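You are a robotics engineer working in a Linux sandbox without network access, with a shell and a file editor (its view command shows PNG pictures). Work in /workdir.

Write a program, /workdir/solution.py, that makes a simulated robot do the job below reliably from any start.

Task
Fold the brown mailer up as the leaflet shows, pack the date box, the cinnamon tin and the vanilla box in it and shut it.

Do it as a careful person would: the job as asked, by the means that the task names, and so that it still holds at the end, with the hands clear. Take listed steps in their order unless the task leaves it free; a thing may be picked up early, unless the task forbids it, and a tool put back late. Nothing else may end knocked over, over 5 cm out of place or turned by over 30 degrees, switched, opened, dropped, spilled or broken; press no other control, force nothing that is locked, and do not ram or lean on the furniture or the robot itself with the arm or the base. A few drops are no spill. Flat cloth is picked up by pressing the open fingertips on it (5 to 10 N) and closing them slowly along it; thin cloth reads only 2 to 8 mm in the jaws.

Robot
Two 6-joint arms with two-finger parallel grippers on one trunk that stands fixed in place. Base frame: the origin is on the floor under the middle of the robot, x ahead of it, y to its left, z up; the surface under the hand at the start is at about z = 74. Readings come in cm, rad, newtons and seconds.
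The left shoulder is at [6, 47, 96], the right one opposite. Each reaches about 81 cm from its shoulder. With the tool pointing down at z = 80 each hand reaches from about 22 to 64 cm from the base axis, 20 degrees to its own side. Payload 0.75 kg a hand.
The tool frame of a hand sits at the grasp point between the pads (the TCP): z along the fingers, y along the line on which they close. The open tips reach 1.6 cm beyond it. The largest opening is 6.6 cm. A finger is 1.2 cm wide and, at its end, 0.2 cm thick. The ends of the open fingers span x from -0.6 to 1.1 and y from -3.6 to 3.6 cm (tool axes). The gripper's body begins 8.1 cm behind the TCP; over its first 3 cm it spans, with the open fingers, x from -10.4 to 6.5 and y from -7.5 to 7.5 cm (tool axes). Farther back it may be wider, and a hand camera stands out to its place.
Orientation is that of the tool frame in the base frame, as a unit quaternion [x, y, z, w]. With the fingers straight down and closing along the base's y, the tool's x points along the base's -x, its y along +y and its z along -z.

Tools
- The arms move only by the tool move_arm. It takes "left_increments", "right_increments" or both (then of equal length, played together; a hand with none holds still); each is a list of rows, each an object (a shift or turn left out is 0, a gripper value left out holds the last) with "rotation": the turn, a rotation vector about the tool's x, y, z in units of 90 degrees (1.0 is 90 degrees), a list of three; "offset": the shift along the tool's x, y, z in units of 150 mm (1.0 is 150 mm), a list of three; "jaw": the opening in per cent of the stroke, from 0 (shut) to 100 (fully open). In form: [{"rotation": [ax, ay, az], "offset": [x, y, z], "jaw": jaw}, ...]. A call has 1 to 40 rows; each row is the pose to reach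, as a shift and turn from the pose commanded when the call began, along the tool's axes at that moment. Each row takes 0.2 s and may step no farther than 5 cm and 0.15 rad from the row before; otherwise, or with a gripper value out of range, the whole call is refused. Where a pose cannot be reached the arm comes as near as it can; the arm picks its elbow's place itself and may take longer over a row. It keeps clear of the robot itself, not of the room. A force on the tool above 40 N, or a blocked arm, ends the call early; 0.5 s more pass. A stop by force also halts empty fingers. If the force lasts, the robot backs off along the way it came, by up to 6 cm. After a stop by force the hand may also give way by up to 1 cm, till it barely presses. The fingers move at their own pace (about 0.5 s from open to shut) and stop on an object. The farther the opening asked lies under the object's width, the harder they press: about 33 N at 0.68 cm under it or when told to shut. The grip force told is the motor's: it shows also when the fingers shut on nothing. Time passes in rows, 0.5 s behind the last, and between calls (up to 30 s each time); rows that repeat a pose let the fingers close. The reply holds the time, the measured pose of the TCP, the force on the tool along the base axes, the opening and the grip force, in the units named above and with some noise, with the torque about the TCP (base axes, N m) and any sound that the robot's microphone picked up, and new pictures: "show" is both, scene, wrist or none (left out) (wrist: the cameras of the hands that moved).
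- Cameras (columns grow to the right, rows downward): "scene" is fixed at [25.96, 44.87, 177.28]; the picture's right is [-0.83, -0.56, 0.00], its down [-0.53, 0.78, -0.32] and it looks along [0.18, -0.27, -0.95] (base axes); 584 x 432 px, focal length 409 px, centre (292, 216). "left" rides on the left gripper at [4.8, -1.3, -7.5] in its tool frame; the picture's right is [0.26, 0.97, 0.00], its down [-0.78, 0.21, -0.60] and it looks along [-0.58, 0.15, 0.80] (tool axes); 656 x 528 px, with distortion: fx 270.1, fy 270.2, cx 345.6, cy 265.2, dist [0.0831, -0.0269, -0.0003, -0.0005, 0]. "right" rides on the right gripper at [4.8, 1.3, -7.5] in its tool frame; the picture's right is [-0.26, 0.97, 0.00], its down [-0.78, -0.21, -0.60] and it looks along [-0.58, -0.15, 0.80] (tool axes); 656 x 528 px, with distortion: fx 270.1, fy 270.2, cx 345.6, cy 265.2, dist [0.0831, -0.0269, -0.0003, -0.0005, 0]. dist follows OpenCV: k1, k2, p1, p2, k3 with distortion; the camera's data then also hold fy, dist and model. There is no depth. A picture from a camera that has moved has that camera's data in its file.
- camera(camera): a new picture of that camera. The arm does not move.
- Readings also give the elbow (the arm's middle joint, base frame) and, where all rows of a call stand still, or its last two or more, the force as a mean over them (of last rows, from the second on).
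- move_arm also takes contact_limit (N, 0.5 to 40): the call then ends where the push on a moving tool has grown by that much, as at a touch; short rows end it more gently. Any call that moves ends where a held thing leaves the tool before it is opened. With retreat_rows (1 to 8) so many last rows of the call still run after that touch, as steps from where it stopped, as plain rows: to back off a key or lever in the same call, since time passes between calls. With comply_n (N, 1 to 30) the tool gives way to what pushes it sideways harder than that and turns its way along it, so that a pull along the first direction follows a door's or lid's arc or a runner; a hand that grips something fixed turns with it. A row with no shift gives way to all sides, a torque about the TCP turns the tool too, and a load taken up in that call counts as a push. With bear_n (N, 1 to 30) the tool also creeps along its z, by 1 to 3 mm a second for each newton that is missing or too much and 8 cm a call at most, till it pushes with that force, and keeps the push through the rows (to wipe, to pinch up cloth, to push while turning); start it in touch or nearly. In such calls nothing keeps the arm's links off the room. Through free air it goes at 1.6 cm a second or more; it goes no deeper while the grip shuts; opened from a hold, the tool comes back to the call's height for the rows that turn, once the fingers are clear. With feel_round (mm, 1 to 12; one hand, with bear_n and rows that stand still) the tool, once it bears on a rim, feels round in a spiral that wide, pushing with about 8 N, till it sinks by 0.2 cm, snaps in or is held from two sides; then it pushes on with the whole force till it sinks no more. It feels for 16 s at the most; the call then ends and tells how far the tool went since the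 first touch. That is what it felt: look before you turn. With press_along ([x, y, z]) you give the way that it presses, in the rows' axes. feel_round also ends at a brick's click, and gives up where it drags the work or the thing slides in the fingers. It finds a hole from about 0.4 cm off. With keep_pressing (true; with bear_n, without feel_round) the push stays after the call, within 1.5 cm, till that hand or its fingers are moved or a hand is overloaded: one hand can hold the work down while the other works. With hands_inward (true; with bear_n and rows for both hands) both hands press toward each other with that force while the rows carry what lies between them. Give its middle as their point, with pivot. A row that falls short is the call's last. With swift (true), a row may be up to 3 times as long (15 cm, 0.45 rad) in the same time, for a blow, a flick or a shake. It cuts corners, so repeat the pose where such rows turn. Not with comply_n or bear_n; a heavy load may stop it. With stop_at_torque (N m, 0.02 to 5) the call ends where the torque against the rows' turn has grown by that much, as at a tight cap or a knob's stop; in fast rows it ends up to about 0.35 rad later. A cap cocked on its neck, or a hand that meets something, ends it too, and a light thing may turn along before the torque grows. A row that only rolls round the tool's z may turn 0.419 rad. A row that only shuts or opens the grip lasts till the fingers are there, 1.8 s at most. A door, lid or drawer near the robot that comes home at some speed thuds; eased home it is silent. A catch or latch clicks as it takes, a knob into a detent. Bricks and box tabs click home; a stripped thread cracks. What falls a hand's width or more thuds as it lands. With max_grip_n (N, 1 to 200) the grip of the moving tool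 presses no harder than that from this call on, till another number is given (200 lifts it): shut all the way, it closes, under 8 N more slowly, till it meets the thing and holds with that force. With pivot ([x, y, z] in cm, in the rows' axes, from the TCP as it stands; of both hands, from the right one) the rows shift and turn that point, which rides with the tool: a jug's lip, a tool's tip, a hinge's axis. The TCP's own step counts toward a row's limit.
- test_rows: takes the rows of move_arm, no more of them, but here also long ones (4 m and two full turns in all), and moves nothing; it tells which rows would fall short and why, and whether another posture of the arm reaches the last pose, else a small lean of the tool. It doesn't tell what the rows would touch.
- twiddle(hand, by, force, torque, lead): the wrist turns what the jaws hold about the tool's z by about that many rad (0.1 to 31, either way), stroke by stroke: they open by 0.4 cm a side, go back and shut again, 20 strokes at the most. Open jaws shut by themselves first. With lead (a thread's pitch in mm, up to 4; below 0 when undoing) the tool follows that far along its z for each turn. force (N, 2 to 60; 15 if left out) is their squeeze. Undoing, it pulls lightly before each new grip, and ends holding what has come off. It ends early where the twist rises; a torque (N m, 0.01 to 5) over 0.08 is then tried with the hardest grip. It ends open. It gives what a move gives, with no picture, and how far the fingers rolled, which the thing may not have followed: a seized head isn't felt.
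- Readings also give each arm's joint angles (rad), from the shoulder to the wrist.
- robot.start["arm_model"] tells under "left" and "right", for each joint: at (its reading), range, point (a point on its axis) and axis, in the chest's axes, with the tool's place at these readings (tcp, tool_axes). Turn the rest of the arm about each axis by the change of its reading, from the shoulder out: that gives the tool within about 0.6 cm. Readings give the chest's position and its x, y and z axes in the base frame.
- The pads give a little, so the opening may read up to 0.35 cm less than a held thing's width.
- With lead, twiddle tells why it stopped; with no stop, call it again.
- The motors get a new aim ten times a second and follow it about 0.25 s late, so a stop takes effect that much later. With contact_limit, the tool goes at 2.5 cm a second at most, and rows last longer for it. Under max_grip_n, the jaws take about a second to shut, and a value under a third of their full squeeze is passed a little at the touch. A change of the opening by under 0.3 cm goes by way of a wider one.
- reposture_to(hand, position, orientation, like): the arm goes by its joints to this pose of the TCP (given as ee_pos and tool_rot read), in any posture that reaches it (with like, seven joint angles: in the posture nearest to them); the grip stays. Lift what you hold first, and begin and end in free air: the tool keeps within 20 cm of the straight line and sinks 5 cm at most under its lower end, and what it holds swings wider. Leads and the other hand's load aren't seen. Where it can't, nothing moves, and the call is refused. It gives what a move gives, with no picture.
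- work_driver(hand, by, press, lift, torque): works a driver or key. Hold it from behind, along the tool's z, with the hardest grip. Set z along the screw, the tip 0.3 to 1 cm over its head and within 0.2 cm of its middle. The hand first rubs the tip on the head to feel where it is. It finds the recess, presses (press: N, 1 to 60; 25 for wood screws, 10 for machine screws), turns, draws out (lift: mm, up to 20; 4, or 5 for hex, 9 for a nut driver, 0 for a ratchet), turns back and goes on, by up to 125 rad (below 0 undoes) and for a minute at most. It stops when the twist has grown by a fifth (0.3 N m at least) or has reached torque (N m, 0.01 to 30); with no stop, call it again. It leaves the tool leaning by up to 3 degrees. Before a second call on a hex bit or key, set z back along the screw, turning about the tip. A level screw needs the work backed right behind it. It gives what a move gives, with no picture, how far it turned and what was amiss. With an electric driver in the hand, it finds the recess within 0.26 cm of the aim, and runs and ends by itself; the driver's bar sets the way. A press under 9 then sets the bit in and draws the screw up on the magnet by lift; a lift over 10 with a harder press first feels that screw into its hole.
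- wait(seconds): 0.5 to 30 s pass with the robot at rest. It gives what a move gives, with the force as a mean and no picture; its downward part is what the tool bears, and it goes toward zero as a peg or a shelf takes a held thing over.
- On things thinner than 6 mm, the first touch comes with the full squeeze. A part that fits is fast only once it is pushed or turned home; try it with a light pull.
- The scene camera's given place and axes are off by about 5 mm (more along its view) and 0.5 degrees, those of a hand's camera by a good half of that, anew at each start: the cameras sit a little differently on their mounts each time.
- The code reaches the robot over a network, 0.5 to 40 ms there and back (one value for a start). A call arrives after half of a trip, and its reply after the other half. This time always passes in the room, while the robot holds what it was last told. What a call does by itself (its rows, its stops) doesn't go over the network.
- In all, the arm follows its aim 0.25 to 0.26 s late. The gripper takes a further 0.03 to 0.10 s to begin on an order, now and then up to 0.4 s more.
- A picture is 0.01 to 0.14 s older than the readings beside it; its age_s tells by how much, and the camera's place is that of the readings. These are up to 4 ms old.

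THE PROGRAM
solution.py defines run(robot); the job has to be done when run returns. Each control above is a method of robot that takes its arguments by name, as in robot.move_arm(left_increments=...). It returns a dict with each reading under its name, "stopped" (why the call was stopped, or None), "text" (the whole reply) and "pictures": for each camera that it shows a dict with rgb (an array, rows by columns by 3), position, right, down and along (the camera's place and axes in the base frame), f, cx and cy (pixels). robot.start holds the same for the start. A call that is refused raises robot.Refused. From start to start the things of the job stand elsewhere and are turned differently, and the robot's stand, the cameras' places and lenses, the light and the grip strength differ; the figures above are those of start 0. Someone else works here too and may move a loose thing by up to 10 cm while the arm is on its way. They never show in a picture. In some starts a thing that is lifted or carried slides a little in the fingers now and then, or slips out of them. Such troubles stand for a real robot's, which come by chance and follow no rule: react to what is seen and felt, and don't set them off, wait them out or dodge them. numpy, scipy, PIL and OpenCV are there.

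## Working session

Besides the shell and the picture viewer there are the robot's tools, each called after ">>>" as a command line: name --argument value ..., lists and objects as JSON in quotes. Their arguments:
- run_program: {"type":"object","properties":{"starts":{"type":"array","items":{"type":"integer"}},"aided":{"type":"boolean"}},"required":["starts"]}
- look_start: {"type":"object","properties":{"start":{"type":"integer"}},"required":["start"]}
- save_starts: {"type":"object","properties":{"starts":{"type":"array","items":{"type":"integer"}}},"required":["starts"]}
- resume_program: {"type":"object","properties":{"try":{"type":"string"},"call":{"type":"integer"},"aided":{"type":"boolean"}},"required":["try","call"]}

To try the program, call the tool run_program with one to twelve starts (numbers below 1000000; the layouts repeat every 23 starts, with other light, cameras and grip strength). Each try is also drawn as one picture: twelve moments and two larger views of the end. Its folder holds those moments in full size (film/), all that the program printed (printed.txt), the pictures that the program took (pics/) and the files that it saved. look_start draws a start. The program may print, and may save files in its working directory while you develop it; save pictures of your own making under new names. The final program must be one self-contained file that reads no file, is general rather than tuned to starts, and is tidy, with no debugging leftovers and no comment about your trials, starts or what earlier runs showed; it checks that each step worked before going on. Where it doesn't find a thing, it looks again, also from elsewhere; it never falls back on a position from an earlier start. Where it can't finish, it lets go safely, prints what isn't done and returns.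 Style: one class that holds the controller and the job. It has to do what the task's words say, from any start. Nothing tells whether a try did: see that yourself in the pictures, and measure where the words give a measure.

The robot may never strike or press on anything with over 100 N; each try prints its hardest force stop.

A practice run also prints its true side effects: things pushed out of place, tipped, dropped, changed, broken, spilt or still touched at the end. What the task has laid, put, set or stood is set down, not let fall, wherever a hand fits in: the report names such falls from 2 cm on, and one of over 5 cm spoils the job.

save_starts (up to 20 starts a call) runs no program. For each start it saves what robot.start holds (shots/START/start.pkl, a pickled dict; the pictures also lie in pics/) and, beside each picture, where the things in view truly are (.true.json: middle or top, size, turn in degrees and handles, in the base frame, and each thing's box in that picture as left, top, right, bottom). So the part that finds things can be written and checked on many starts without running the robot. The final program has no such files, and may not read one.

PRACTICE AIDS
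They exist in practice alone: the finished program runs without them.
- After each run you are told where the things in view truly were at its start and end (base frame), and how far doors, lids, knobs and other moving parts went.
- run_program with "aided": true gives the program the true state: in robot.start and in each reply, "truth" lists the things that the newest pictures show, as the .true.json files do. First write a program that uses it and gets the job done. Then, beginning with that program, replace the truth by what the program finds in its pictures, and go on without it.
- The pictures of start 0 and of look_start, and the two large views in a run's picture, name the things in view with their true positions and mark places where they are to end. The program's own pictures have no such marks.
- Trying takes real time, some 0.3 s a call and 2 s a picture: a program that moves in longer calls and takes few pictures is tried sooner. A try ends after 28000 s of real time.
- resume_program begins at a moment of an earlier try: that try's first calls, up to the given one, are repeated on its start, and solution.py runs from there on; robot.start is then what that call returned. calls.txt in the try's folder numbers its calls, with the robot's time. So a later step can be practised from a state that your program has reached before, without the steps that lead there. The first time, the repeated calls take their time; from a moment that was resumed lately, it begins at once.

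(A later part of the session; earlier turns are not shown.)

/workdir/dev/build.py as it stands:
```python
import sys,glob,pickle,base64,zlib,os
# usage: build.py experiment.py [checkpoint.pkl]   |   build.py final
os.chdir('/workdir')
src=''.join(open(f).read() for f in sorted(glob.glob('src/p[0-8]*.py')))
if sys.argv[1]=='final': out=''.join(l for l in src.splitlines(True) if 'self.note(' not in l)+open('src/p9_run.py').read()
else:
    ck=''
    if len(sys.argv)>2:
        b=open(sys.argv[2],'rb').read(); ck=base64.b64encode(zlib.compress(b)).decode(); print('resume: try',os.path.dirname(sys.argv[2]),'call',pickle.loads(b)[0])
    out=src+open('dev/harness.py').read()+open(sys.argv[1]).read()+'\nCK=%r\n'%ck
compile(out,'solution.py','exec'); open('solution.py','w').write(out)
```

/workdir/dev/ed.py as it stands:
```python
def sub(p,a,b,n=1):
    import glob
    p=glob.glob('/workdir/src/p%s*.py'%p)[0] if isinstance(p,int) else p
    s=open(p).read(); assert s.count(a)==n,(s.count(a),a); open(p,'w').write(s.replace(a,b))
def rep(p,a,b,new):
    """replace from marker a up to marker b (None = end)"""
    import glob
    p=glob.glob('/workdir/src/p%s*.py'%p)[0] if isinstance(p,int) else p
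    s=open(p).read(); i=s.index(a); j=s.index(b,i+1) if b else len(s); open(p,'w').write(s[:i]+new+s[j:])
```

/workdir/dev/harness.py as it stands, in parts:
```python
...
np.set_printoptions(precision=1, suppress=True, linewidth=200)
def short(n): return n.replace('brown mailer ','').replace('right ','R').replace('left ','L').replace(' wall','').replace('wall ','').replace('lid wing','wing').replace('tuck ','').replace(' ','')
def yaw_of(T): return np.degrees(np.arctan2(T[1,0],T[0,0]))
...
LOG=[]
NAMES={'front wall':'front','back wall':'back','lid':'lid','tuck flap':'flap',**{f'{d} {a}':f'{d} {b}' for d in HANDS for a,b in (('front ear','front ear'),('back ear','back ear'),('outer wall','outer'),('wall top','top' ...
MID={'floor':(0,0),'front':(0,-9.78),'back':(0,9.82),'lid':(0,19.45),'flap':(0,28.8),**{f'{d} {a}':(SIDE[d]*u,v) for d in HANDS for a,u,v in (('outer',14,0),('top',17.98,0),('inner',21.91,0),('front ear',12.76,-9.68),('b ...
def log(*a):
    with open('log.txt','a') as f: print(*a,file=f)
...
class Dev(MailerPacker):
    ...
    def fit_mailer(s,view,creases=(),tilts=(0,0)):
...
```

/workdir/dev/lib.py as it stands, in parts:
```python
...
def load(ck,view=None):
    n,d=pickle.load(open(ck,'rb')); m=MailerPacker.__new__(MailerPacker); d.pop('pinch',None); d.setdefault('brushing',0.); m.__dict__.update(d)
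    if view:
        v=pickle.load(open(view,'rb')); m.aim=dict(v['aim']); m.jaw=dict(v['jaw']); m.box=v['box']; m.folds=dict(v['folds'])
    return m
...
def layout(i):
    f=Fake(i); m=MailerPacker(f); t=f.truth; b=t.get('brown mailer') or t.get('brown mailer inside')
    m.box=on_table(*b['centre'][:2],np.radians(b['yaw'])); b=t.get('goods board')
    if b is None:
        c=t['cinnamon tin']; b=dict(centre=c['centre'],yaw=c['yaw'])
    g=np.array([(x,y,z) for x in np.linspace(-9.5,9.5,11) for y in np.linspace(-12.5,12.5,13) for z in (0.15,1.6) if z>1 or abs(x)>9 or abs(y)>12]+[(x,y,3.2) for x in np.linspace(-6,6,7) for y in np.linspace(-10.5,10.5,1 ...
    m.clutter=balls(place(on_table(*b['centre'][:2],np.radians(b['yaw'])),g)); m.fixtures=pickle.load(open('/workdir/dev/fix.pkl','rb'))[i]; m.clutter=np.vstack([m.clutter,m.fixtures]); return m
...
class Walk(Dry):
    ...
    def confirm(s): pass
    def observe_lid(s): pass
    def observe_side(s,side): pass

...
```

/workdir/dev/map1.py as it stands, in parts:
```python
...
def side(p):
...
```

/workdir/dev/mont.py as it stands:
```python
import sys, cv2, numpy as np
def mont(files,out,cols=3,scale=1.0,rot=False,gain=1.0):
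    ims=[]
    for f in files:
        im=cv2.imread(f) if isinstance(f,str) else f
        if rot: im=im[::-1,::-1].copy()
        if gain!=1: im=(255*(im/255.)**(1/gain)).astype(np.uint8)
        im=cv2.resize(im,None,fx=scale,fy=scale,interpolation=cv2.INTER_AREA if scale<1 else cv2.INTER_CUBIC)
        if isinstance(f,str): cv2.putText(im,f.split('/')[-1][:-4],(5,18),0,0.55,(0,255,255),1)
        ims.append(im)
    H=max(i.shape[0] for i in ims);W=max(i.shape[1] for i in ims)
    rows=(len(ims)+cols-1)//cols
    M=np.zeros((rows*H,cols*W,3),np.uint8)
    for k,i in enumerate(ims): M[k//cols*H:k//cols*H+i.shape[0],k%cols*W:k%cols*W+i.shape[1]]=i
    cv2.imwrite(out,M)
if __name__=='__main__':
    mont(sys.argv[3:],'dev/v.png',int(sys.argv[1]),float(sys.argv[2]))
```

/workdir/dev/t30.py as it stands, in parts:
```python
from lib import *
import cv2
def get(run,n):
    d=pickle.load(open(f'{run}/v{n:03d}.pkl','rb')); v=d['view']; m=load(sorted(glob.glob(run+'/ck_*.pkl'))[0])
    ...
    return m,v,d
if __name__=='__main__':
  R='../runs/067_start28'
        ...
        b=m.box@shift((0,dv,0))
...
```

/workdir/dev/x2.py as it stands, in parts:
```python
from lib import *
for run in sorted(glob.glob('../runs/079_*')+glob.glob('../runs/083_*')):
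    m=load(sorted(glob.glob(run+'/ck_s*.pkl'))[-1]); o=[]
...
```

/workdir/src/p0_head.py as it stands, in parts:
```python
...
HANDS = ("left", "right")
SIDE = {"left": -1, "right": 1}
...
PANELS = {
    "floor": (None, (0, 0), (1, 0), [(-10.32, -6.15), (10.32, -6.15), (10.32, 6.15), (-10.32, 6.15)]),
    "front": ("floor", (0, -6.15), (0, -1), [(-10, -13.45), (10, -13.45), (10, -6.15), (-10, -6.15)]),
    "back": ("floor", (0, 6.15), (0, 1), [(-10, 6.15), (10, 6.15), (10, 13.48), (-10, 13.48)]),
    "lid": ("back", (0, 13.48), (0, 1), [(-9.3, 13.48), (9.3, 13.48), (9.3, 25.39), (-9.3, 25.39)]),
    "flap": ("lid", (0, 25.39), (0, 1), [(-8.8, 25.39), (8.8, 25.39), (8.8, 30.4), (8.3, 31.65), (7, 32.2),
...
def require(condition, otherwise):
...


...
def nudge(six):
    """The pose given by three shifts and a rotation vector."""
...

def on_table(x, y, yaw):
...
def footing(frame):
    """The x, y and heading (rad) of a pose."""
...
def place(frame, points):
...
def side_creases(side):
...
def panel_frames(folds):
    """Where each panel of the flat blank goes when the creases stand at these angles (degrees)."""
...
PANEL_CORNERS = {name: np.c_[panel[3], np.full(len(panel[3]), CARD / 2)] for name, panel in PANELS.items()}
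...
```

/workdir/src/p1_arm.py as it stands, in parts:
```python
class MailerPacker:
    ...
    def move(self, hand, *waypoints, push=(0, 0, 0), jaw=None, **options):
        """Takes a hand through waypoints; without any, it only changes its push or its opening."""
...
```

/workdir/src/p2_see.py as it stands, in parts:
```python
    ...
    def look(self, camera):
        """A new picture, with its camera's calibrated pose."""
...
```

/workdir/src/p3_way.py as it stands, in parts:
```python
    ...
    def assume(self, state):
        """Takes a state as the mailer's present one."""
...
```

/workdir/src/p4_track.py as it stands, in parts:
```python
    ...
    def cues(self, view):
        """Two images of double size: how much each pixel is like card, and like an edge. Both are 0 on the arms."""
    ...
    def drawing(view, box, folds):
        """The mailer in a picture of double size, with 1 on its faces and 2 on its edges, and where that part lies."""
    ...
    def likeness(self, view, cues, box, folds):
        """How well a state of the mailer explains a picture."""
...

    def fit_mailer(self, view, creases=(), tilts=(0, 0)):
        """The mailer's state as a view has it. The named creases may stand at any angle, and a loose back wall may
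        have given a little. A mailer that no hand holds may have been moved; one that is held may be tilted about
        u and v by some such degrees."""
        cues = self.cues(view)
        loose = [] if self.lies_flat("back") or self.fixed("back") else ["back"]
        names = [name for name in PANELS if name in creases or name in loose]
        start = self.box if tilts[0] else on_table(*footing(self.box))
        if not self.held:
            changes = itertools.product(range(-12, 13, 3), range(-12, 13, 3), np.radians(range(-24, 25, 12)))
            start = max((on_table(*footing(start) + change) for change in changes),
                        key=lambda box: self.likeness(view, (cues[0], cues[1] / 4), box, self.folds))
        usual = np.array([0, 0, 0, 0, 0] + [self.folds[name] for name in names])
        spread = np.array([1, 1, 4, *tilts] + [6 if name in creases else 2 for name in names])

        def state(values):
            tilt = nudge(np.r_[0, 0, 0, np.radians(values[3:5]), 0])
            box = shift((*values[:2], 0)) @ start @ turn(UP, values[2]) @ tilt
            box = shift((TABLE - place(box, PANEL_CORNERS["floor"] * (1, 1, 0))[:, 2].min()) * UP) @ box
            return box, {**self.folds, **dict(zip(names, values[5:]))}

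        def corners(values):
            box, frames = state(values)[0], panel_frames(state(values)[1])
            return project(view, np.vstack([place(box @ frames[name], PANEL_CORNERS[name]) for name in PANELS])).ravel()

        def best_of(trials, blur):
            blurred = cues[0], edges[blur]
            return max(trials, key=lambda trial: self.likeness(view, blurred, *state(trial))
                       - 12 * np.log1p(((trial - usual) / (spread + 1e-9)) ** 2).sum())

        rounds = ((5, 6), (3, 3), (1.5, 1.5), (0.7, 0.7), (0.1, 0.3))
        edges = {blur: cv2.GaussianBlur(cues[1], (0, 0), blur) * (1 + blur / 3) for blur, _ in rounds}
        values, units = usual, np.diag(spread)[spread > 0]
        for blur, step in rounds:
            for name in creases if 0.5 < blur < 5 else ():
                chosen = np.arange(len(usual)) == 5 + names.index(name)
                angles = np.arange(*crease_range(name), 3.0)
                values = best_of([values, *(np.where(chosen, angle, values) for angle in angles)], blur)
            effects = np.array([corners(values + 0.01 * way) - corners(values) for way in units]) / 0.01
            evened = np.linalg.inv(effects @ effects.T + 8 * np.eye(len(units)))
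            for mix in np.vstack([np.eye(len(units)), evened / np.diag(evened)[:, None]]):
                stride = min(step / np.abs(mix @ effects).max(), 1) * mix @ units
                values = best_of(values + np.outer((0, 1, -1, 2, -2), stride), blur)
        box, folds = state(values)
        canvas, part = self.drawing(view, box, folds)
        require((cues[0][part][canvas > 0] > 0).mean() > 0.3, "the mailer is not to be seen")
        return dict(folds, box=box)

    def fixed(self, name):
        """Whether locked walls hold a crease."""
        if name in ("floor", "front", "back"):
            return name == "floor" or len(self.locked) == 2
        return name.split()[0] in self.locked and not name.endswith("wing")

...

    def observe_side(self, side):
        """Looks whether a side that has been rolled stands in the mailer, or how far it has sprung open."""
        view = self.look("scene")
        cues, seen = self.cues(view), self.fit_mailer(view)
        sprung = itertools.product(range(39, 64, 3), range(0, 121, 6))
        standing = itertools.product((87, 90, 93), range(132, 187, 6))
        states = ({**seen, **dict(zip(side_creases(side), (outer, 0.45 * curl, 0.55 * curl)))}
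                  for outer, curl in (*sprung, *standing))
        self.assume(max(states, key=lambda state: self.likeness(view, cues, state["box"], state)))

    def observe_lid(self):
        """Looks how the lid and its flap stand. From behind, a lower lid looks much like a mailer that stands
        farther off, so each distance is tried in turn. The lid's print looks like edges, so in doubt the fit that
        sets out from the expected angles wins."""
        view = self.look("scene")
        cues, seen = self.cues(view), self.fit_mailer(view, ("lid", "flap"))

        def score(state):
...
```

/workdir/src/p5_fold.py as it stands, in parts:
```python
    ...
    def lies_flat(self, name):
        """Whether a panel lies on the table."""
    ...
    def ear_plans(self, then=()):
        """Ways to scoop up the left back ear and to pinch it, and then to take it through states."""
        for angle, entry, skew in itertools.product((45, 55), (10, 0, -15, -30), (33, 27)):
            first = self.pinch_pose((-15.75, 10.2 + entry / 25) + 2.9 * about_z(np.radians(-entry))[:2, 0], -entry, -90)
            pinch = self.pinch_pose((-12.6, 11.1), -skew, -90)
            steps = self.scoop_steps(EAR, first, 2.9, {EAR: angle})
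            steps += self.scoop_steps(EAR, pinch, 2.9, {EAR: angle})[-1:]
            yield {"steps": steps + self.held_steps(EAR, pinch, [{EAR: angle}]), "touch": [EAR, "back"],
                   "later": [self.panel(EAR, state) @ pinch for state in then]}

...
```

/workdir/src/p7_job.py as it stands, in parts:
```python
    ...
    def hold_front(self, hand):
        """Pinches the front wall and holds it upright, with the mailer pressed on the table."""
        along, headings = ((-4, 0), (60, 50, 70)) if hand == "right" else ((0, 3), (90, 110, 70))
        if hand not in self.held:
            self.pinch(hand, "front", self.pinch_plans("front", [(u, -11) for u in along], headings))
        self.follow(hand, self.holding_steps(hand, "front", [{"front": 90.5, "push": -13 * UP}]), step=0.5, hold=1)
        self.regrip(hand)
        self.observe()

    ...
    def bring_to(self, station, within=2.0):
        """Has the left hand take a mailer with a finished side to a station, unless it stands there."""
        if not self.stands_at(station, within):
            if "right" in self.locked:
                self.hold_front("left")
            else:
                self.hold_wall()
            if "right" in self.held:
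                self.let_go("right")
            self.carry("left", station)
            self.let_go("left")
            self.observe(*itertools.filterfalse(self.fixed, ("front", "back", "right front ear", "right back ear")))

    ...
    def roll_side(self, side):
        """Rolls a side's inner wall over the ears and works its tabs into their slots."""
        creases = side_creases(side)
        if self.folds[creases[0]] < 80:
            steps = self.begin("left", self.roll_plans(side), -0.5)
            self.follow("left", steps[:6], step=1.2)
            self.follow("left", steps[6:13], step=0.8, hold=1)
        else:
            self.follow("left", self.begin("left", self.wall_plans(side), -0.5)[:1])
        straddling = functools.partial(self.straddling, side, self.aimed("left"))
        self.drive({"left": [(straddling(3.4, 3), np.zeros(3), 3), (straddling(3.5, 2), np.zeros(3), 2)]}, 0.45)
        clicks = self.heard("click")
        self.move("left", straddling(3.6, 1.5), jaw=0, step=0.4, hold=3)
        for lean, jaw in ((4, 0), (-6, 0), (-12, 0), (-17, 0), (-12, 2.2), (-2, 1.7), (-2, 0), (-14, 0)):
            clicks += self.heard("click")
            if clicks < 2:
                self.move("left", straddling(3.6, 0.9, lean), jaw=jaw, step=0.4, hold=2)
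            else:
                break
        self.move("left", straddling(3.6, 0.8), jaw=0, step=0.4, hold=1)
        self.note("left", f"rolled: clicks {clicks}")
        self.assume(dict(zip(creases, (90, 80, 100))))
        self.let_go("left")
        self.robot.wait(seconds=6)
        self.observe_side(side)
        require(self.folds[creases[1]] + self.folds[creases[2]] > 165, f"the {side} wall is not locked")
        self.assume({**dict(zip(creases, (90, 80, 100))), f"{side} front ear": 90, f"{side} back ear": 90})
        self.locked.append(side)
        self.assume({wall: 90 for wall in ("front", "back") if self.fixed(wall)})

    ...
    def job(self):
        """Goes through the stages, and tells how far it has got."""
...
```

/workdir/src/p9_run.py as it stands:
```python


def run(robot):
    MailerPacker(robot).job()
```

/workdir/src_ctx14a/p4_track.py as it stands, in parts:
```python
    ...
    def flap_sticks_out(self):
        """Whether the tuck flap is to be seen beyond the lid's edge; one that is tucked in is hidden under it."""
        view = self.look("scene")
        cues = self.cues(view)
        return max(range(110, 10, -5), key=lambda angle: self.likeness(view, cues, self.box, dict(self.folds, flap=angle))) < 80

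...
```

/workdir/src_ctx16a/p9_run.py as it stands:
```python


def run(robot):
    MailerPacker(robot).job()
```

View /workdir/dev/v.png

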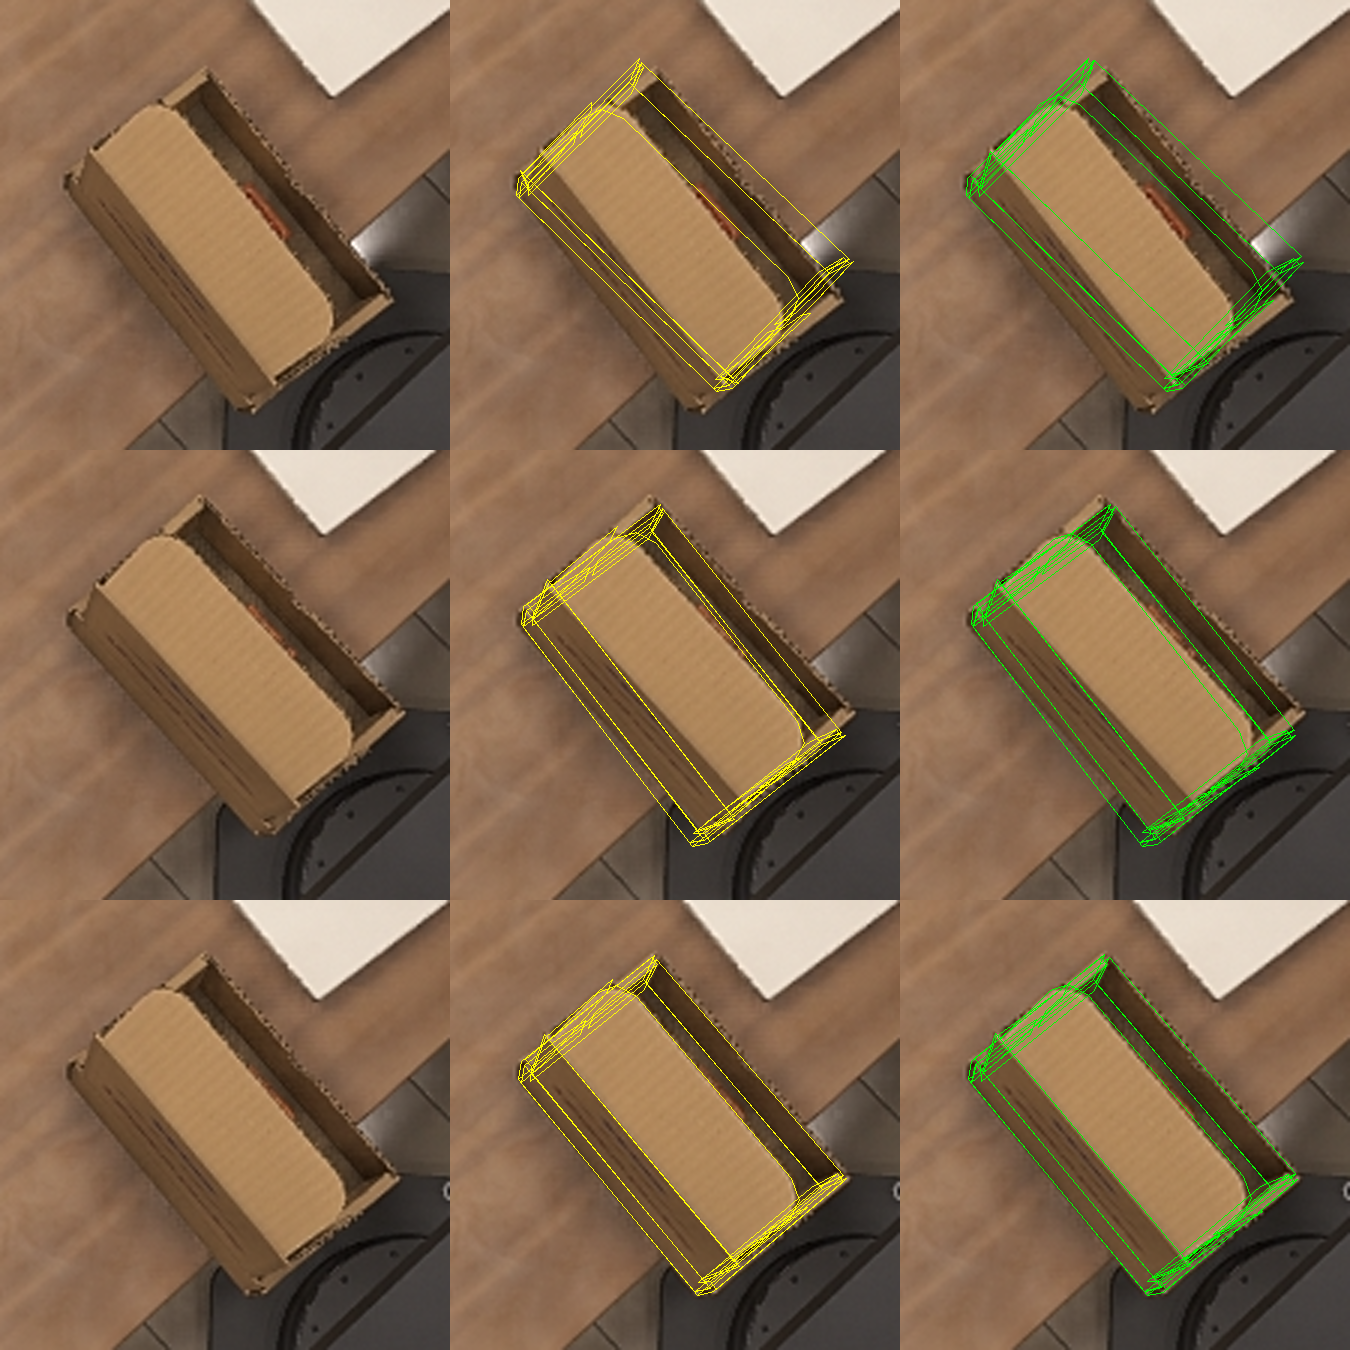

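```bash
cd /workdir/dev; cat lib.py | head -40; cat > fe.py <<'EOF'
# fe.py tag part nparts : evaluates fit_mailer variants on stored views
from lib import *
from t30 import get
import lib, types, re
from scipy.optimize import least_squares
src=open('../src/p4_track.py').read()
a=src.index('    def fit_mailer'); b=src.index('    def fixed')
import textwrap
body=textwrap.dedent(src[a:b])
def variant(*subs):
    s=body
    for x,y in subs: assert x in s,x; s=s.replace(x,y)
    g=dict(vars(lib)); exec(s,g); return g['fit_mailer']
V={'old':variant(),'stay':variant(('if not self.held:','if False:')),'fine':variant(('if not self.held:','if False:'),('((5, 6), (3, 3), (1.5','((1.5, 1.5), (1.5'))}
NAMES={'front wall':'front','back wall':'back','lid':'lid','tuck flap':'flap',**{f'{d} {a}':f'{d} {b}' for d in HANDS for a,b in (('front ear','front ear'),('back ear','back ear'),('outer wall','outer'),('wall top','top'),('inner wall','inner'),('lid wing','wing'))}}
MID={'floor':(0,0),'front':(0,-9.78),'back':(0,9.82),'lid':(0,19.45),'flap':(0,28.8),**{f'{d} {a}':(SIDE[d]*u,v) for d in HANDS for a,u,v in (('outer',14,0),('top',17.98,0),('inner',21.91,0),('front ear',12.76,-9.68),('back ear',12.76,9.68),('wing',11.9,19.48))}}
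def true_state(d,st):
    T={('floor' if n=='brown mailer' else NAMES.get(n[13:])):d['truth'][n] for n in d['new'] if n.startswith('brown mailer')}; T.pop(None,None)
    if len(T)<3 or d['fix'] is None: return None
    folds=dict({k:st[k] for k in PANELS},**{n:t['now'] for n,t in T.items() if 'now' in t}); F=panel_frames(folds)
    def known(n): return n in ('floor',None) or (n in T and known(PANELS[n][0]))
    ns=list(T); W=np.array([1 if known(n) else 0.15 for n in ns])[:,None]
    P=np.array([place(F[n],(*MID[n],0.15)) for n in ns]); Q=np.array([T[n]['centre'] for n in ns])+(0,0,0.04)
    B0=np.linalg.inv(d['fix'])@st['box']
    x=least_squares(lambda x:np.r_[(W*(place(B0@nudge(x),P)-Q)).ravel(),0.01*x[:3],0.1*x[3:]],np.zeros(6)).x
    return dict(folds,box=d['fix']@B0@nudge(x))
if __name__=='__main__':
  out=[]; runs=sorted(glob.glob('../runs/083_*'))[int(sys.argv[1])::2]
  for run in runs:
    for f in sorted(glob.glob(run+'/v*.pkl')):
        n=int(f[-7:-4]); d=pickle.load(open(f,'rb'))
        if d['ask'] is None: continue
        m,v,d=get(run,n); m.locked=d['locked']; cu=m.cues(v); r={}
        for k,fn in V.items():
            if k=='stay' and m.held: continue
            t0=time.time()
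            try: st=fn(m,v,*d['ask'])
            except RuntimeError: continue
            r[k]=(st,m.likeness(v,cu,st['box'],st),time.time()-t0)
        out.append((run,n,d['tag'],d['ask'],bool(m.held),r,true_state(d,r['old'][0]),dict(d['folds'],box=d['box'])))
  pickle.dump(out,open('fe%s.pkl'%sys.argv[1],'wb'))
EOF
export OMP_NUM_THREADS=1; time (python3 fe.py 0 & python3 fe.py 1; wait)
```

```text
import sys,pickle,json,glob,time,os
import numpy as np
np.set_printoptions(precision=2,suppress=True,linewidth=200)
SRC=''.join(open(f).read() for f in sorted(glob.glob('/workdir/src/p[0-8]*.py')))
exec(compile(SRC,'src','exec'))
sys.path.insert(0,'/workdir/dev')
from mont import mont
class Fake:
    def __init__(s,i):
        s.start=pickle.load(open(f'/workdir/shots/{i}/start.pkl','rb')); s.pics=dict(s.start['pictures'])
        s.truth={t['name']:t for c in ('left','right','scene') for t in json.load(open(glob.glob(f'/workdir/shots/{i}/pics/*{c}.true.json')[0]))['things']}
    def camera(s,camera): return {'pictures':{camera:s.pics[camera]}}
def yaw_of(T): return np.degrees(np.arctan2(T[1,0],T[0,0]))

def load(ck,view=None):
    n,d=pickle.load(open(ck,'rb')); m=MailerPacker.__new__(MailerPacker); d.pop('pinch',None); d.setdefault('brushing',0.); m.__dict__.update(d)
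    if view:
        v=pickle.load(open(view,'rb')); m.aim=dict(v['aim']); m.jaw=dict(v['jaw']); m.box=v['box']; m.folds=dict(v['folds'])
    return m
def why(m,hand,plans,things=None,n=12):
    things=m.surroundings(hand) if things is None else things
    k=0
    for plan in plans:
        path,jaws,states=zip(*plan['steps']); touch=plan.get('touch',()); rest=[x for x in PANELS if x not in touch]
        for q in ([plan['from']] if 'from' in plan else m.postures(hand,path[0])):
            ch=m.track(hand,q,path,99,9)[1:]; lw=m.leeway(ch)
            if lw<0.03:
                if lw>-0.6: L=np.minimum(ch-LOW,HIGH-ch); i,j=np.unravel_index(L.argmin(),L.shape); print('  lee %.2f step %d joint %d swing %.2f'%(lw,i,j,np.abs(np.diff(ch,axis=0)).max(initial=0)))
                continue
            c=[m.clearance(hand,q,j,np.vstack([things,m.card_points(f,rest)]),m.card_points(f,touch)) for q,j,f in zip(ch,jaws,states)]
            print('z',path[-1][:3,2],'lee %.2f'%lw,'clear',np.round(c,1)); k+=1
        if k>=n: break
def layout(i):
    f=Fake(i); m=MailerPacker(f); t=f.truth; b=t.get('brown mailer') or t.get('brown mailer inside')
    m.box=on_table(*b['centre'][:2],np.radians(b['yaw'])); b=t.get('goods board')
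    if b is None:
        c=t['cinnamon tin']; b=dict(centre=c['centre'],yaw=c['yaw'])
    g=np.array([(x,y,z) for x in np.linspace(-9.5,9.5,11) for y in np.linspace(-12.5,12.5,13) for z in (0.15,1.6) if z>1 or abs(x)>9 or abs(y)>12]+[(x,y,3.2) for x in np.linspace(-6,6,7) for y in np.linspace(-10.5,10.5,11)])
    m.clutter=balls(place(on_table(*b['centre'][:2],np.radians(b['yaw'])),g)); m.fixtures=pickle.load(open('/workdir/dev/fix.pkl','rb'))[i]; m.clutter=np.vstack([m.clutter,m.fixtures]); return m
def where(B): return '(%.0f %.0f %.0f)'%(*B[:2,3],yaw_of(B))
real	3m33.487s
user	6m36.634s
sys	0m8.202s
```

```bash
cd /workdir/dev; cat > fe2.py <<'EOF'
from lib import *
R=pickle.load(open('fe0.pkl','rb'))+pickle.load(open('fe1.pkl','rb'))
def dist(a,b):
    A,B=panel_frames(a),panel_frames(b); return max(np.linalg.norm(place(a['box']@A[n]-b['box']@B[n],PANEL_CORNERS[n]),axis=1).max() for n in ('floor','front','back'))
print(len(R),np.mean([r[5]['old'][2] for r in R]),np.mean([r[5]['fine'][2] for r in R if 'fine' in r[5]]))
eo=[];en=[]
for run,n,tag,ask,held,r,t,prev in R:
    k=max(r,key=lambda k:r[k][1]); o=r['old'][0]; b=r[k][0]
    k2=max([x for x in r if x!='stay'],key=lambda k:r[k][1])
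    if t: eo.append(dist(o,t)); en.append(dist(r[k2][0],t))
    if dist(o,b)>0.6 or max(abs(o[x]-b[x]) for x in PANELS)>8:
        print(run[-3:],n,tag,'H' if held else '-',' '.join('%s %d e%.1f'%(k,r[k][1],dist(r[k][0],t) if t else -1) for k in r),'d%.1f'%dist(o,b),[(x,round(o[x]),round(b[x]),round(t[x]) if t else None) for x in PANELS if abs(o[x]-b[x])>5])
print(np.mean(eo),np.mean(en),np.percentile(eo,[50,90,99]),np.percentile(en,[50,90,99]))
EOF
python3 fe2.py
```

```text
616 0.3519510433271334 0.21990720869658828
118 338 hold_front H old 3827 e1.0 fine 3878 e0.9 d1.3 []
120 487 observe_lid - old 4035 e0.8 stay 4035 e0.8 fine 4041 e1.0 d0.4 [('flap', 101, 119, 100)]
125 479 observe_lid - old 1638 e0.9 stay 1638 e0.9 fine 1706 e0.9 d0.2 [('flap', 114, 91, 100)]
116 278 raise_flap H old 8057 e1.3 fine 8109 e1.3 d0.6 []
116 321 fold_wing H old 3644 e0.3 fine 3777 e0.2 d0.3 [('right wing', 80, 88, 80)]
121 486 begin - old 3841 e0.2 stay 3841 e0.2 fine 3938 e1.1 d1.1 []
123 491 observe_lid - old 1952 e0.8 stay 1952 e0.8 fine 2058 e0.9 d0.4 [('lid', 57, 71, 63), ('flap', 102, 87, 100)]
123 506 observe_lid - old 4550 e-1.0 stay 4550 e-1.0 fine 4552 e-1.0 d0.2 [('flap', 70, 88, None)]
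126 349 fold_wing H old 2833 e0.9 fine 2880 e0.6 d0.9 [('left wing', 73, 87, 73)]
126 367 hold_front H old 2726 e1.1 fine 2923 e0.7 d1.1 []
134 117 crease_back H old 17897 e1.5 fine 17966 e1.1 d2.6 []
134 448 observe_lid - old 3827 e-1.0 stay 5497 e-1.0 fine 5526 e-1.0 d2.8 [('lid', -6, 2, None), ('flap', 86, 46, None)]
134 468 recover - old 4241 e-1.0 stay 4241 e-1.0 fine 5476 e-1.0 d1.7 [('flap', 86, 102, None), ('left wing', 91, 85, None), ('right wing', 85, 91, None)]
134 507 observe_lid - old 3437 e0.5 stay 3437 e0.5 fine 3566 e0.8 d0.4 [('lid', 60, 78, 63), ('flap', 102, 84, 100)]
0.4356542826469681 0.43687910084335374 [0.3  0.96 1.72] [0.3  0.97 1.74]
```

```bash
cd /workdir/dev; cat > x1.py <<'EOF'
from ed import *
rep(4,'''    def fit_mailer(self''','''        usual = np.array''','''    def fit_mailer(self, view, creases=(), tilts=(0, 0)):
        """The mailer's state as a view has it. The named creases may stand at any angle, and a loose back wall may
        have given a little. A mailer that no hand holds may have been moved; one that is held may be tilted about
        u and v by some such degrees. A wide search can go astray, so a narrow one has to do no better."""
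        cues = self.cues(view)
        start = last = self.box if tilts[0] else on_table(*footing(self.box))
        if not self.held:
            changes = itertools.product(range(-12, 13, 3), range(-12, 13, 3), np.radians(range(-24, 25, 12)))
            start = max((on_table(*footing(last) + change) for change in changes),
                        key=lambda box: self.likeness(view, (cues[0], cues[1] / 4), box, self.folds))
        fits = [self.refine_mailer(view, cues, box, creases, tilts, rounds)
                for box, rounds in ((start, ((5, 6), (3, 3))), (last, ((1.5, 1.5),)))]
        wide, narrow = (self.likeness(view, cues, fit["box"], fit) for fit in fits)
        seen = fits[int(narrow > 1.05 * wide)]
        canvas, part = self.drawing(view, seen["box"], seen)
        require((cues[0][part][canvas > 0] > 0).mean() > 0.3, "the mailer is not to be seen")
        return seen

    def refine_mailer(self, view, cues, start, creases, tilts, rounds):
        """The best state near a start. Each round has a blur and a step in pixels; fine rounds follow those given."""
        loose = [] if self.lies_flat("back") or self.fixed("back") else ["back"]
        names = [name for name in PANELS if name in creases or name in loose]
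''')
sub(4,'''        rounds = ((5, 6), (3, 3), (1.5, 1.5), (0.7, 0.7), (0.1, 0.3))''','''        rounds += ((1.5, 1.5), (0.7, 0.7), (0.1, 0.3))''')
sub(4,'''        box, folds = state(values)
        canvas, part = self.drawing(view, box, folds)
        require((cues[0][part][canvas > 0] > 0).mean() > 0.3, "the mailer is not to be seen")
        return dict(folds, box=box)''','''        box, folds = state(values)
        return dict(folds, box=box)''')
EOF
python3 x1.py; grep -v "^==\|touch_down\| begin " ../runs/083_start123/log.txt | cut -c1-210 | sed -n '/\[19[0-9]\]/,/\[24[0-9]\]/p'; grep -h "side scan\|rolled:" ../runs/079_*/log.txt ../runs/083_*/log.txt | grep -v "clicks 2\|\[90, 81, 99\]" | cut -c1-170;  OMP_NUM_THREADS=1 python3 ov.py ../runs/083_start123 217
```

```text
   [198] raise_flap (39.0 22.4 -92) moved [0.3 0.3 0. ] [ 0.  0. -1.] back=84 Louter=43
   [209] heard: click, click
   [210] rolled: clicks 2 l tip [-10.2  -1.2   3.7] err [-0.1  0.3  0.1] F [1.3 4.2 0.1] w 0.84
   [217] observe_side (38.9 22.5 -92) moved [-0.2  0.   0. ] [0. 0. 0.] 
   [217] side scan [90, 65, 79] {'left inner wall': 99.4}
!! [217] t=377 the left wall locked: the left wall is not locked (lock_side>roll_side)
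   [221] observe_side (38.9 22.5 -92) moved [0. 0. 0.] [0. 0. 0.]   ERR [0. 0. 0.] [0. 0. 0.] Linner 99 not 79
   [221] side scan [90, 65, 79] {'left inner wall': 99.4}
   [222] recover (38.9 22.5 -92) moved [0. 0. 0.] [0. 0. 0.] front=93 back=84 Lwing=12 Rbackear=-17  ERR [0. 0. 0.] [0. 0. 0.] Linner 99 not 79
   [224] hold_front (38.9 22.5 -92) moved [0. 0. 0.] [0. 0. 0.]   ERR [ 0.   0.  -0.1] [0. 0. 0.] Linner 99 not 79
   [242] rolled: clicks 0 l tip [-10.1  -1.5   3.4] err [ 0.  -0.  -0.2] F [0.4 2.5 0. ] w 0.85
   [224] side scan [90, 84, 102] {'left inner wall': 99.4}
   [216] side scan [90, 78, 96] {'left inner wall': 99.1}
   [291] side scan [90, 78, 96] {'right inner wall': 100.0, 'right wall top': 79.4}
   [242] side scan [90, 84, 102] {'left inner wall': 98.6}
   [316] rolled: clicks 0 l tip [ 9.9 -1.4  3.3] err [-0.2  0.1 -0.3] F [-0.2 -4.7  0. ] w 0.81
   [307] side scan [90, 84, 102] {'right inner wall': 95.9, 'right wall top': 83.5}
   [256] rolled: clicks 0 l tip [-10.   -1.    3.7] err [0.  0.5 0.1] F [ 0.2  2.5 -3.3] w 0.84
   [230] rolled: clicks 0 l tip [-10.2  -1.7   3.5] err [-0.1 -0.2 -0.1] F [ 0.1  2.7 -0.4] w 0.85
   [310] rolled: clicks 0 l tip [10.1 -1.4  3.3] err [ 0.   0.1 -0.3] F [-0.  -3.7 -0.4] w 0.88
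   [231] side scan [90, 84, 102] {'left inner wall': 99.4}
   [296] rolled: clicks 0 l tip [10.2 -2.   3.8] err [ 0.1 -0.5  0.2] F [-0.1 -3.5 -2. ] w 0.88
   [214] side scan [93, 81, 99] {'left inner wall': 99.7}
   [217] side scan [90, 65, 79] {'left inner wall': 99.4}
   [221] side scan [90, 65, 79] {'left inner wall': 99.4}
   [242] rolled: clicks 0 l tip [-10.1  -1.5   3.4] err [ 0.  -0.  -0.2] F [0.4 2.5 0. ] w 0.85
   [251] side scan [90, 84, 102] {'left inner wall': 96.2}
   [329] side scan [90, 78, 96] {'right inner wall': 99.2, 'right wall top': 80.1}
   [301] side scan [90, 84, 102] {'right inner wall': 99.5, 'right wall top': 79.9}
```

View /workdir/dev/v.png

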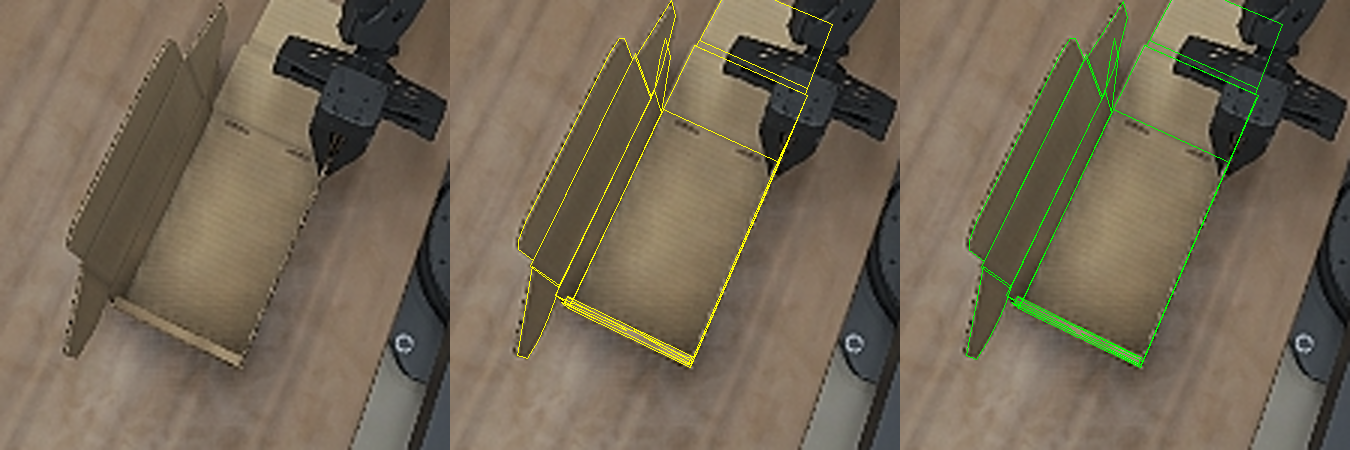

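```bash
cd /workdir/dev; grep "side scan" ../runs/*/log.txt | grep -v "\[90, 81, 99\]\|\[90, 84, 102\]\|\[90, 78, 96\]" | cut -c1-170; cat > x3.py <<'EOF'
from lib import *
from t30 import get
import re
o=[]
for run in sorted(glob.glob('../runs/079_*')+glob.glob('../runs/083_*')):
    for l in open(run+'/log.txt'):
        g=re.match(r'\s+\[(\d+)\] side scan',l)
        if not g: continue
        n=int(g[1]); m,v,d=get(run,n); m.locked=d['locked']; side='right' if d['locked'] else 'left'
        cues,seen=m.cues(v),m.fit_mailer(v)
        sc=lambda outer,curl:m.likeness(v,cues,seen['box'],{**seen, **dict(zip(side_creases(side), (outer, 0.45 * curl, 0.55 * curl)))})
        a=max(sc(o_,c) for o_ in (87,90,93) for c in range(168,187,6)); b=max(sc(o_,c) for o_ in (87,90,93) for c in range(132,163,6))
        o.append('%s%s:%d'%(run[-3:],side[0],a-b))
print(' '.join(o))
EOF
OMP_NUM_THREADS=1 python3 x3.py
```

```text
../runs/078_start72/log.txt:   [218] side scan [45, 38, 46] {}
../runs/083_start122/log.txt:   [214] side scan [93, 81, 99] {'left inner wall': 99.7}
../runs/083_start123/log.txt:   [217] side scan [90, 65, 79] {'left inner wall': 99.4}
../runs/083_start123/log.txt:   [221] side scan [90, 65, 79] {'left inner wall': 99.4}
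../runs/084_start119/log.txt:   [289] side scan [54, 38, 46] {}
101l:89 101r:178 t81l:6 t81r:29 t84l:136 t84r:90 t85l:115 t85r:118 t86l:139 t86r:98 t87l:81 t87r:189 t88l:98 t88r:163 t89l:251 t89r:134 t90l:33 t90r:35 t91l:120 t91r:129 t94l:175 t94r:97 115l:141 115r:168 116l:68 116r:48 118l:203 118r:143 119l:168 119r:71 120l:150 120r:138 121l:201 121r:74 122l:79 122r:79 123l:-5 123l:-3 123l:6 123r:58 125l:0 125r:22 126l:160 126r:105 128l:110 128r:155 134l:269 134r:46
```

```bash
cd /workdir/dev; cat > x1.py <<'EOF'
from ed import *
rep(4,'''    def observe_side(self''','''    def observe_lid''','''    def observe_side(self, side):
        """Looks whether a side that has been rolled stands in the mailer, or how far it has sprung open. The shadow
        at a locked wall's foot looks much like the edge of a loose one, so the locked wall is given a lead."""
        view = self.look("scene")
        cues, seen = self.cues(view), self.fit_mailer(view)

        def state(outer, curl):
            return {**seen, **dict(zip(side_creases(side), (outer, 0.45 * curl, 0.55 * curl)))}

        def score(angles):
            return self.likeness(view, cues, seen["box"], state(*angles)) + 40 * (angles[1] > 165)

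        sprung = itertools.product(range(39, 64, 3), range(0, 121, 6))
        standing = itertools.product((87, 90, 93), range(132, 187, 6))
        self.assume(state(*max((*sprung, *standing), key=score)))

''')
EOF
python3 x1.py; cd ..; cat > dev/e2.py <<'EOF'
def experiment(m):
    old=Dev.regrip
    def regrip(s,hand):
        if sys._getframe(1).f_code.co_name=='raise_flap':
            p=s.push[hand]; s.move(hand,push=p,jaw=0.7,hold=3); s.move(hand,push=p,jaw=0,hold=3); s.peek('slid')
            old(s,hand); s.peek('after')
        else: old(s,hand)
    Dev.regrip=regrip
    m.job(); m.peek('end')
UPTO=5
EOF
python3 dev/build.py dev/e2.py runs/083_start119/ck_s2.pkl
```

```text
resume: try runs/083_start119 call 129
```

>>> resume_program --try "083_start119" --call 129 --aided true

```text
start 119: the program ran to its end; ended at 611 s after 229 calls; force stops 0; side effects: none; picture: runs/085_start119/film.png
truly, at the start (base frame, cm): brown mailer middle [30.7, 14.4, 74.1], turned -74.0 degrees; date box middle [40.5, -32.4, 76.4], turned -62.0 degrees; brown mailer inside top [31.1, 14.5, 74.3], turned -74.0 degrees; cinnamon tin middle [47.8, -28.0, 76.4], turned -59.0 degrees; vanilla box middle [54.3, -24.0, 76.4], turned -56.0 degrees; goods board middle [47.3, -28.2, 74.8], turned -59.0 degrees; brown mailer right inner wall middle [36.6, -6.7, 74.1], turned to 0.0 degrees (shut 90.0, open 0.0); brown mailer back wall middle [40.2, 17.1, 74.1], turned to -0.0 degrees (shut 90.0, open 0.0); brown mailer right outer wall middle [34.5, 0.9, 74.1], turned to 0.0 degrees (shut 90.0, open 0.0); brown mailer right wall top middle [35.6, -2.9, 74.1], turned to 0.0 degrees (shut 90.0, open 0.0); brown mailer right back ear middle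 [43.5, 4.7, 74.1], turned to 0.0 degrees (shut 90.0, open 0.0); brown mailer front wall middle [21.3, 11.8, 74.1], turned to 0.0 degrees (shut 90.0, open 0.0); brown mailer right front ear middle [24.9, -0.5, 74.1], turned to -0.0 degrees (shut 90.0, open 0.0); brown mailer lid middle [49.5, 19.7, 74.1], turned to -0.0 degrees (shut 90.0, open 0.0); brown mailer left outer wall middle [26.9, 27.9, 74.1], turned to 0.0 degrees (shut 90.0, open 0.0); brown mailer left back ear middle [36.6, 29.3, 74.1], turned to 0.0 degrees (shut 90.0, open 0.0)
truly, at the end (base frame, cm): brown mailer middle [33.9, 13.7, 74.1], turned 64.0 degrees; date box middle [40.5, -32.4, 76.4], turned -62.0 degrees; brown mailer inside top [33.6, 13.9, 74.3], turned 64.0 degrees; cinnamon tin middle [47.8, -28.0, 76.4], turned -59.0 degrees; vanilla box middle [54.3, -24.0, 76.4], turned -56.0 degrees; red napkin middle [60.3, 61.3, 77.5]; brown mailer right lid wing middle [35.1, 23.5, 87.4], turned to 88.6 degrees (shut 90.0, open 0.0); blue tea towel middle [65.6, 64.4, 75.9]; brown mailer right wall top middle [38.4, 22.7, 81.5], turned to 80.5 degrees (shut 90.0, open 0.0); brown mailer right back ear middle [35.4, 24.2, 77.6], turned to 89.6 degrees (shut 90.0, open 0.0); linen basket middle [67.7, 62.3, 77.2], turned 0.0 degrees; brown mailer tuck flap middle [28.7, 16.3, 96.7], turned to -0.0 degrees (shut 90.0, open 0.0); brown mailer right outer wall middle [38.5, 23.0, 77.8], turned to 89.7 degrees (shut 90.0, open 0.0); goods board middle [47.3, -28.2, 74.8], turned -59.0 degrees; brown mailer right inner wall middle [38.2, 22.4, 78.0], turned to 98.9 degrees (shut 90.0, open 0.0)
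truly, parts that move: brown mailer right inner wall turns from 90 (shut) to 0 (open) degrees: 0 at the start, -0.7 to 108.1 on the way, 98.9 at the end; brown mailer back wall turns from 90 (shut) to 0 (open) degrees: -0 at the start, -0.2 to 92.8 on the way, 90.7 at the end; brown mailer right outer wall turns from 90 (shut) to 0 (open) degrees: 0 at the start, -5.6 to 90.4 on the way, 89.7 at the end; brown mailer right wall top turns from 90 (shut) to 0 (open) degrees: 0 at the start, -1 to 98.3 on the way, 80.5 at the end; brown mailer right back ear turns from 90 (shut) to 0 (open) degrees: 0 at the start, -72.9 to 146.2 on the way, 89.6 at the end; brown mailer front wall turns from 90 (shut) to 0 (open) degrees: 0 at the start, 0 to 91.1 on the way, 88.3 at the end; brown mailer right front ear turns from 90 (shut) to 0 (open) degrees: -0 at the start, -0 to 152.5 on the way, 89.6 at the end; brown mailer lid turns from 90 (shut) to 0 (open) degrees: -0 at the start, -4.9 to 1.5 on the way, 0.2 at the end
up to here
```

```bash
cd /workdir; grep -v "^==\|touch_down\| begin " runs/085_start119/log.txt | cut -c1-210 | sed -n '/raise_flap/,$p'
```

```text
   [185] raise_flap (38.4 23.1 -91) moved [-0.4 -0.6  0. ] [2. 2. 1.]   ERR [-0.1  0.2 -0.6] [5. 1. 0.] front 76 not 82 back 83 not 78
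   [198] t=323.8 peek slid front=90 Rbackear=-19 back=82 Lfrontear=95 Lbackear=87 floor[ 0.5 -0.8  0.1] lid[ 0.2  7.3 13.3]
   [198] holding r tip [ 9.1 -6.7  1.9] err [ 1.2 -0.4 -3. ] F [1.7 1.3 6.6] w 0.19
   [202] regripped r tip [ 9.2 -6.9  1.7] err [ 1.3 -0.5 -3.2] F [-0.7  0.7  5.5] w 0.18
   [203] t=330.1 peek after front=91 Rbackear=-19 back=83 Lfrontear=95 Lbackear=87 floor[ 0.7 -1.   0.2] lid[ 0.4  6.8 13.3]
   [204] raise_flap (37.8 21.8 -90) moved [ 0.8 -1.   0. ] [0. 0. 1.] back=83 Louter=40
   [210] right_back (37.8 21.9 -90) moved [-0.1  0.   0. ] [0. 0. 0.] back=83
   [212] right_back (37.8 21.9 -90) moved [0. 0. 0.] [0. 0. 0.] back=83
   [214] right_back (37.8 21.9 -90) moved [0. 0. 0.] [0. 0. 0.] back=83
   [216] right_back (37.8 21.9 -90) moved [0. 0. 0.] [0. 0. 0.] back=84
   [218] right_back (37.8 21.9 -90) moved [0. 0. 0.] [0. 0. 0.] back=85
   [220] right_back (37.8 21.9 -90) moved [0. 0. 0.] [0. 0. 0.] back=87
   [225] right_back (37.8 21.9 -90) moved [0. 0. 0.] [0. 0. 0.] back=87
   [236] heard: click, click
   [237] rolled: clicks 2 l tip [-10.1  -1.2   3.7] err [0.  0.3 0.1] F [1.9 2.9 0.7] w 0.84
   [245] observe_side (37.8 21.8 -90) moved [0.1 0.  0. ] [0. 0. 0.]   ERR [ 0.1 -0.1  0. ] [0. 0. 0.] Lfrontear 90 not 96
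   [245] side scan [90, 81, 99] {'left inner wall': 99.5}
   [265] bring_to (34.9 17.8 64) moved [-0.2  0.   0. ] [0. 0. 0.] front=85 back=86 Rfrontear=1 Rbackear=-18
   [272] holding r tip [-4.  -6.4  5.1] err [ 0.  -0.3  0.1] F [-0.1  0.6 11.1] w 0.21
   [273] hold_front (35.0 17.9 64) moved [ 0.1 -0.1  0. ] [0. 0. 0.] 
   [275] holding r tip [-4.1 -5.7  5.1] err [0.  0.3 0.1] F [1.9 0.5 9.5] w 0.19
   [276] hold_front (34.7 15.2 63) moved [0.1 0.4 0. ] [ 0.  0. -1.] 
   [284] fold_ear (34.6 15.2 63) moved [-0.1  0.1  0. ] [0. 0. 0.] back=86 Rbackear=90 Rwing=4
   [293] fold_ear (34.6 15.2 63) moved [0. 0. 0.] [0. 0. 0.] back=86 Rfrontear=94 Rwing=2
   [295] raise_flap (35.0 15.2 64) moved [ 0.1 -0.5  0. ] [ 2. -2.  0.]   ERR [ 0.2  0.1 -0.8] [-2.  0.  0.] 
   [309] t=524.2 peek slid front=87 back=86 Rfrontear=91 Rbackear=87 Lwing=5 floor[-1.7 -0.2  0.1] lid[-1.9  6.7 13.4]
   [309] holding r tip [-5.9 -6.6  1.5] err [-1.9 -0.1 -3.5] F [-1.4  0.8  3.8] w 0.21
   [313] regripped r tip [-5.1 -6.5  2.7] err [-1.1 -0.  -2.3] F [-1.2  0.5  7.3] w 0.2
   [314] t=529.6 peek after front=88 back=86 Rfrontear=91 Rbackear=87 Lwing=5 floor[-1.7 -0.2  0.1] lid[-1.8  6.7 13.4]
   [315] raise_flap (34.2 13.5 64) moved [-1.8 -0.4  0. ] [0. 0. 1.] back=86 Router=38
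   [325] heard: click, click
   [326] rolled: clicks 2 l tip [10.  -1.7  3.8] err [-0.1 -0.2  0.2] F [-0.1 -2.1  0.3] w 0.82
   [333] observe_side (34.1 13.3 63) moved [-0.1  0.   0. ] [ 0.  0. -1.]   ERR [-0.1 -0.1  0. ] [0. 0. 0.] Rfrontear 90 not 94
   [333] side scan [90, 81, 99] {'right inner wall': 99.4, 'right outer wall': 89.7, 'right wall top': 80.0}
   [334] holding r tip [-3.3 -6.1  2.7] err [-1.1 -0.1 -2.3] F [-1.5 -0.3  7.4] w 0.21
   [338] regripped r tip [-3.1 -5.8  2.8] err [-1.   0.3 -2.2] F [ 2.4 -1.3  6.9] w 0.17
   [339] hold_front (33.8 13.5 64) moved [0.  0.4 0. ] [0. 0. 1.] 
   [340] fold_wing (33.7 13.6 63) moved [0.  0.1 0. ] [ 0.  0. -1.] Rwing=-10
   [352] fold_wing (33.8 13.4 63) moved [-0.1 -0.1  0. ] [ 0.  0. -1.] Rwing=88
   [358] fold_wing (34.0 13.6 63) moved [ 0.3 -0.1  0. ] [0. 0. 1.] 
```

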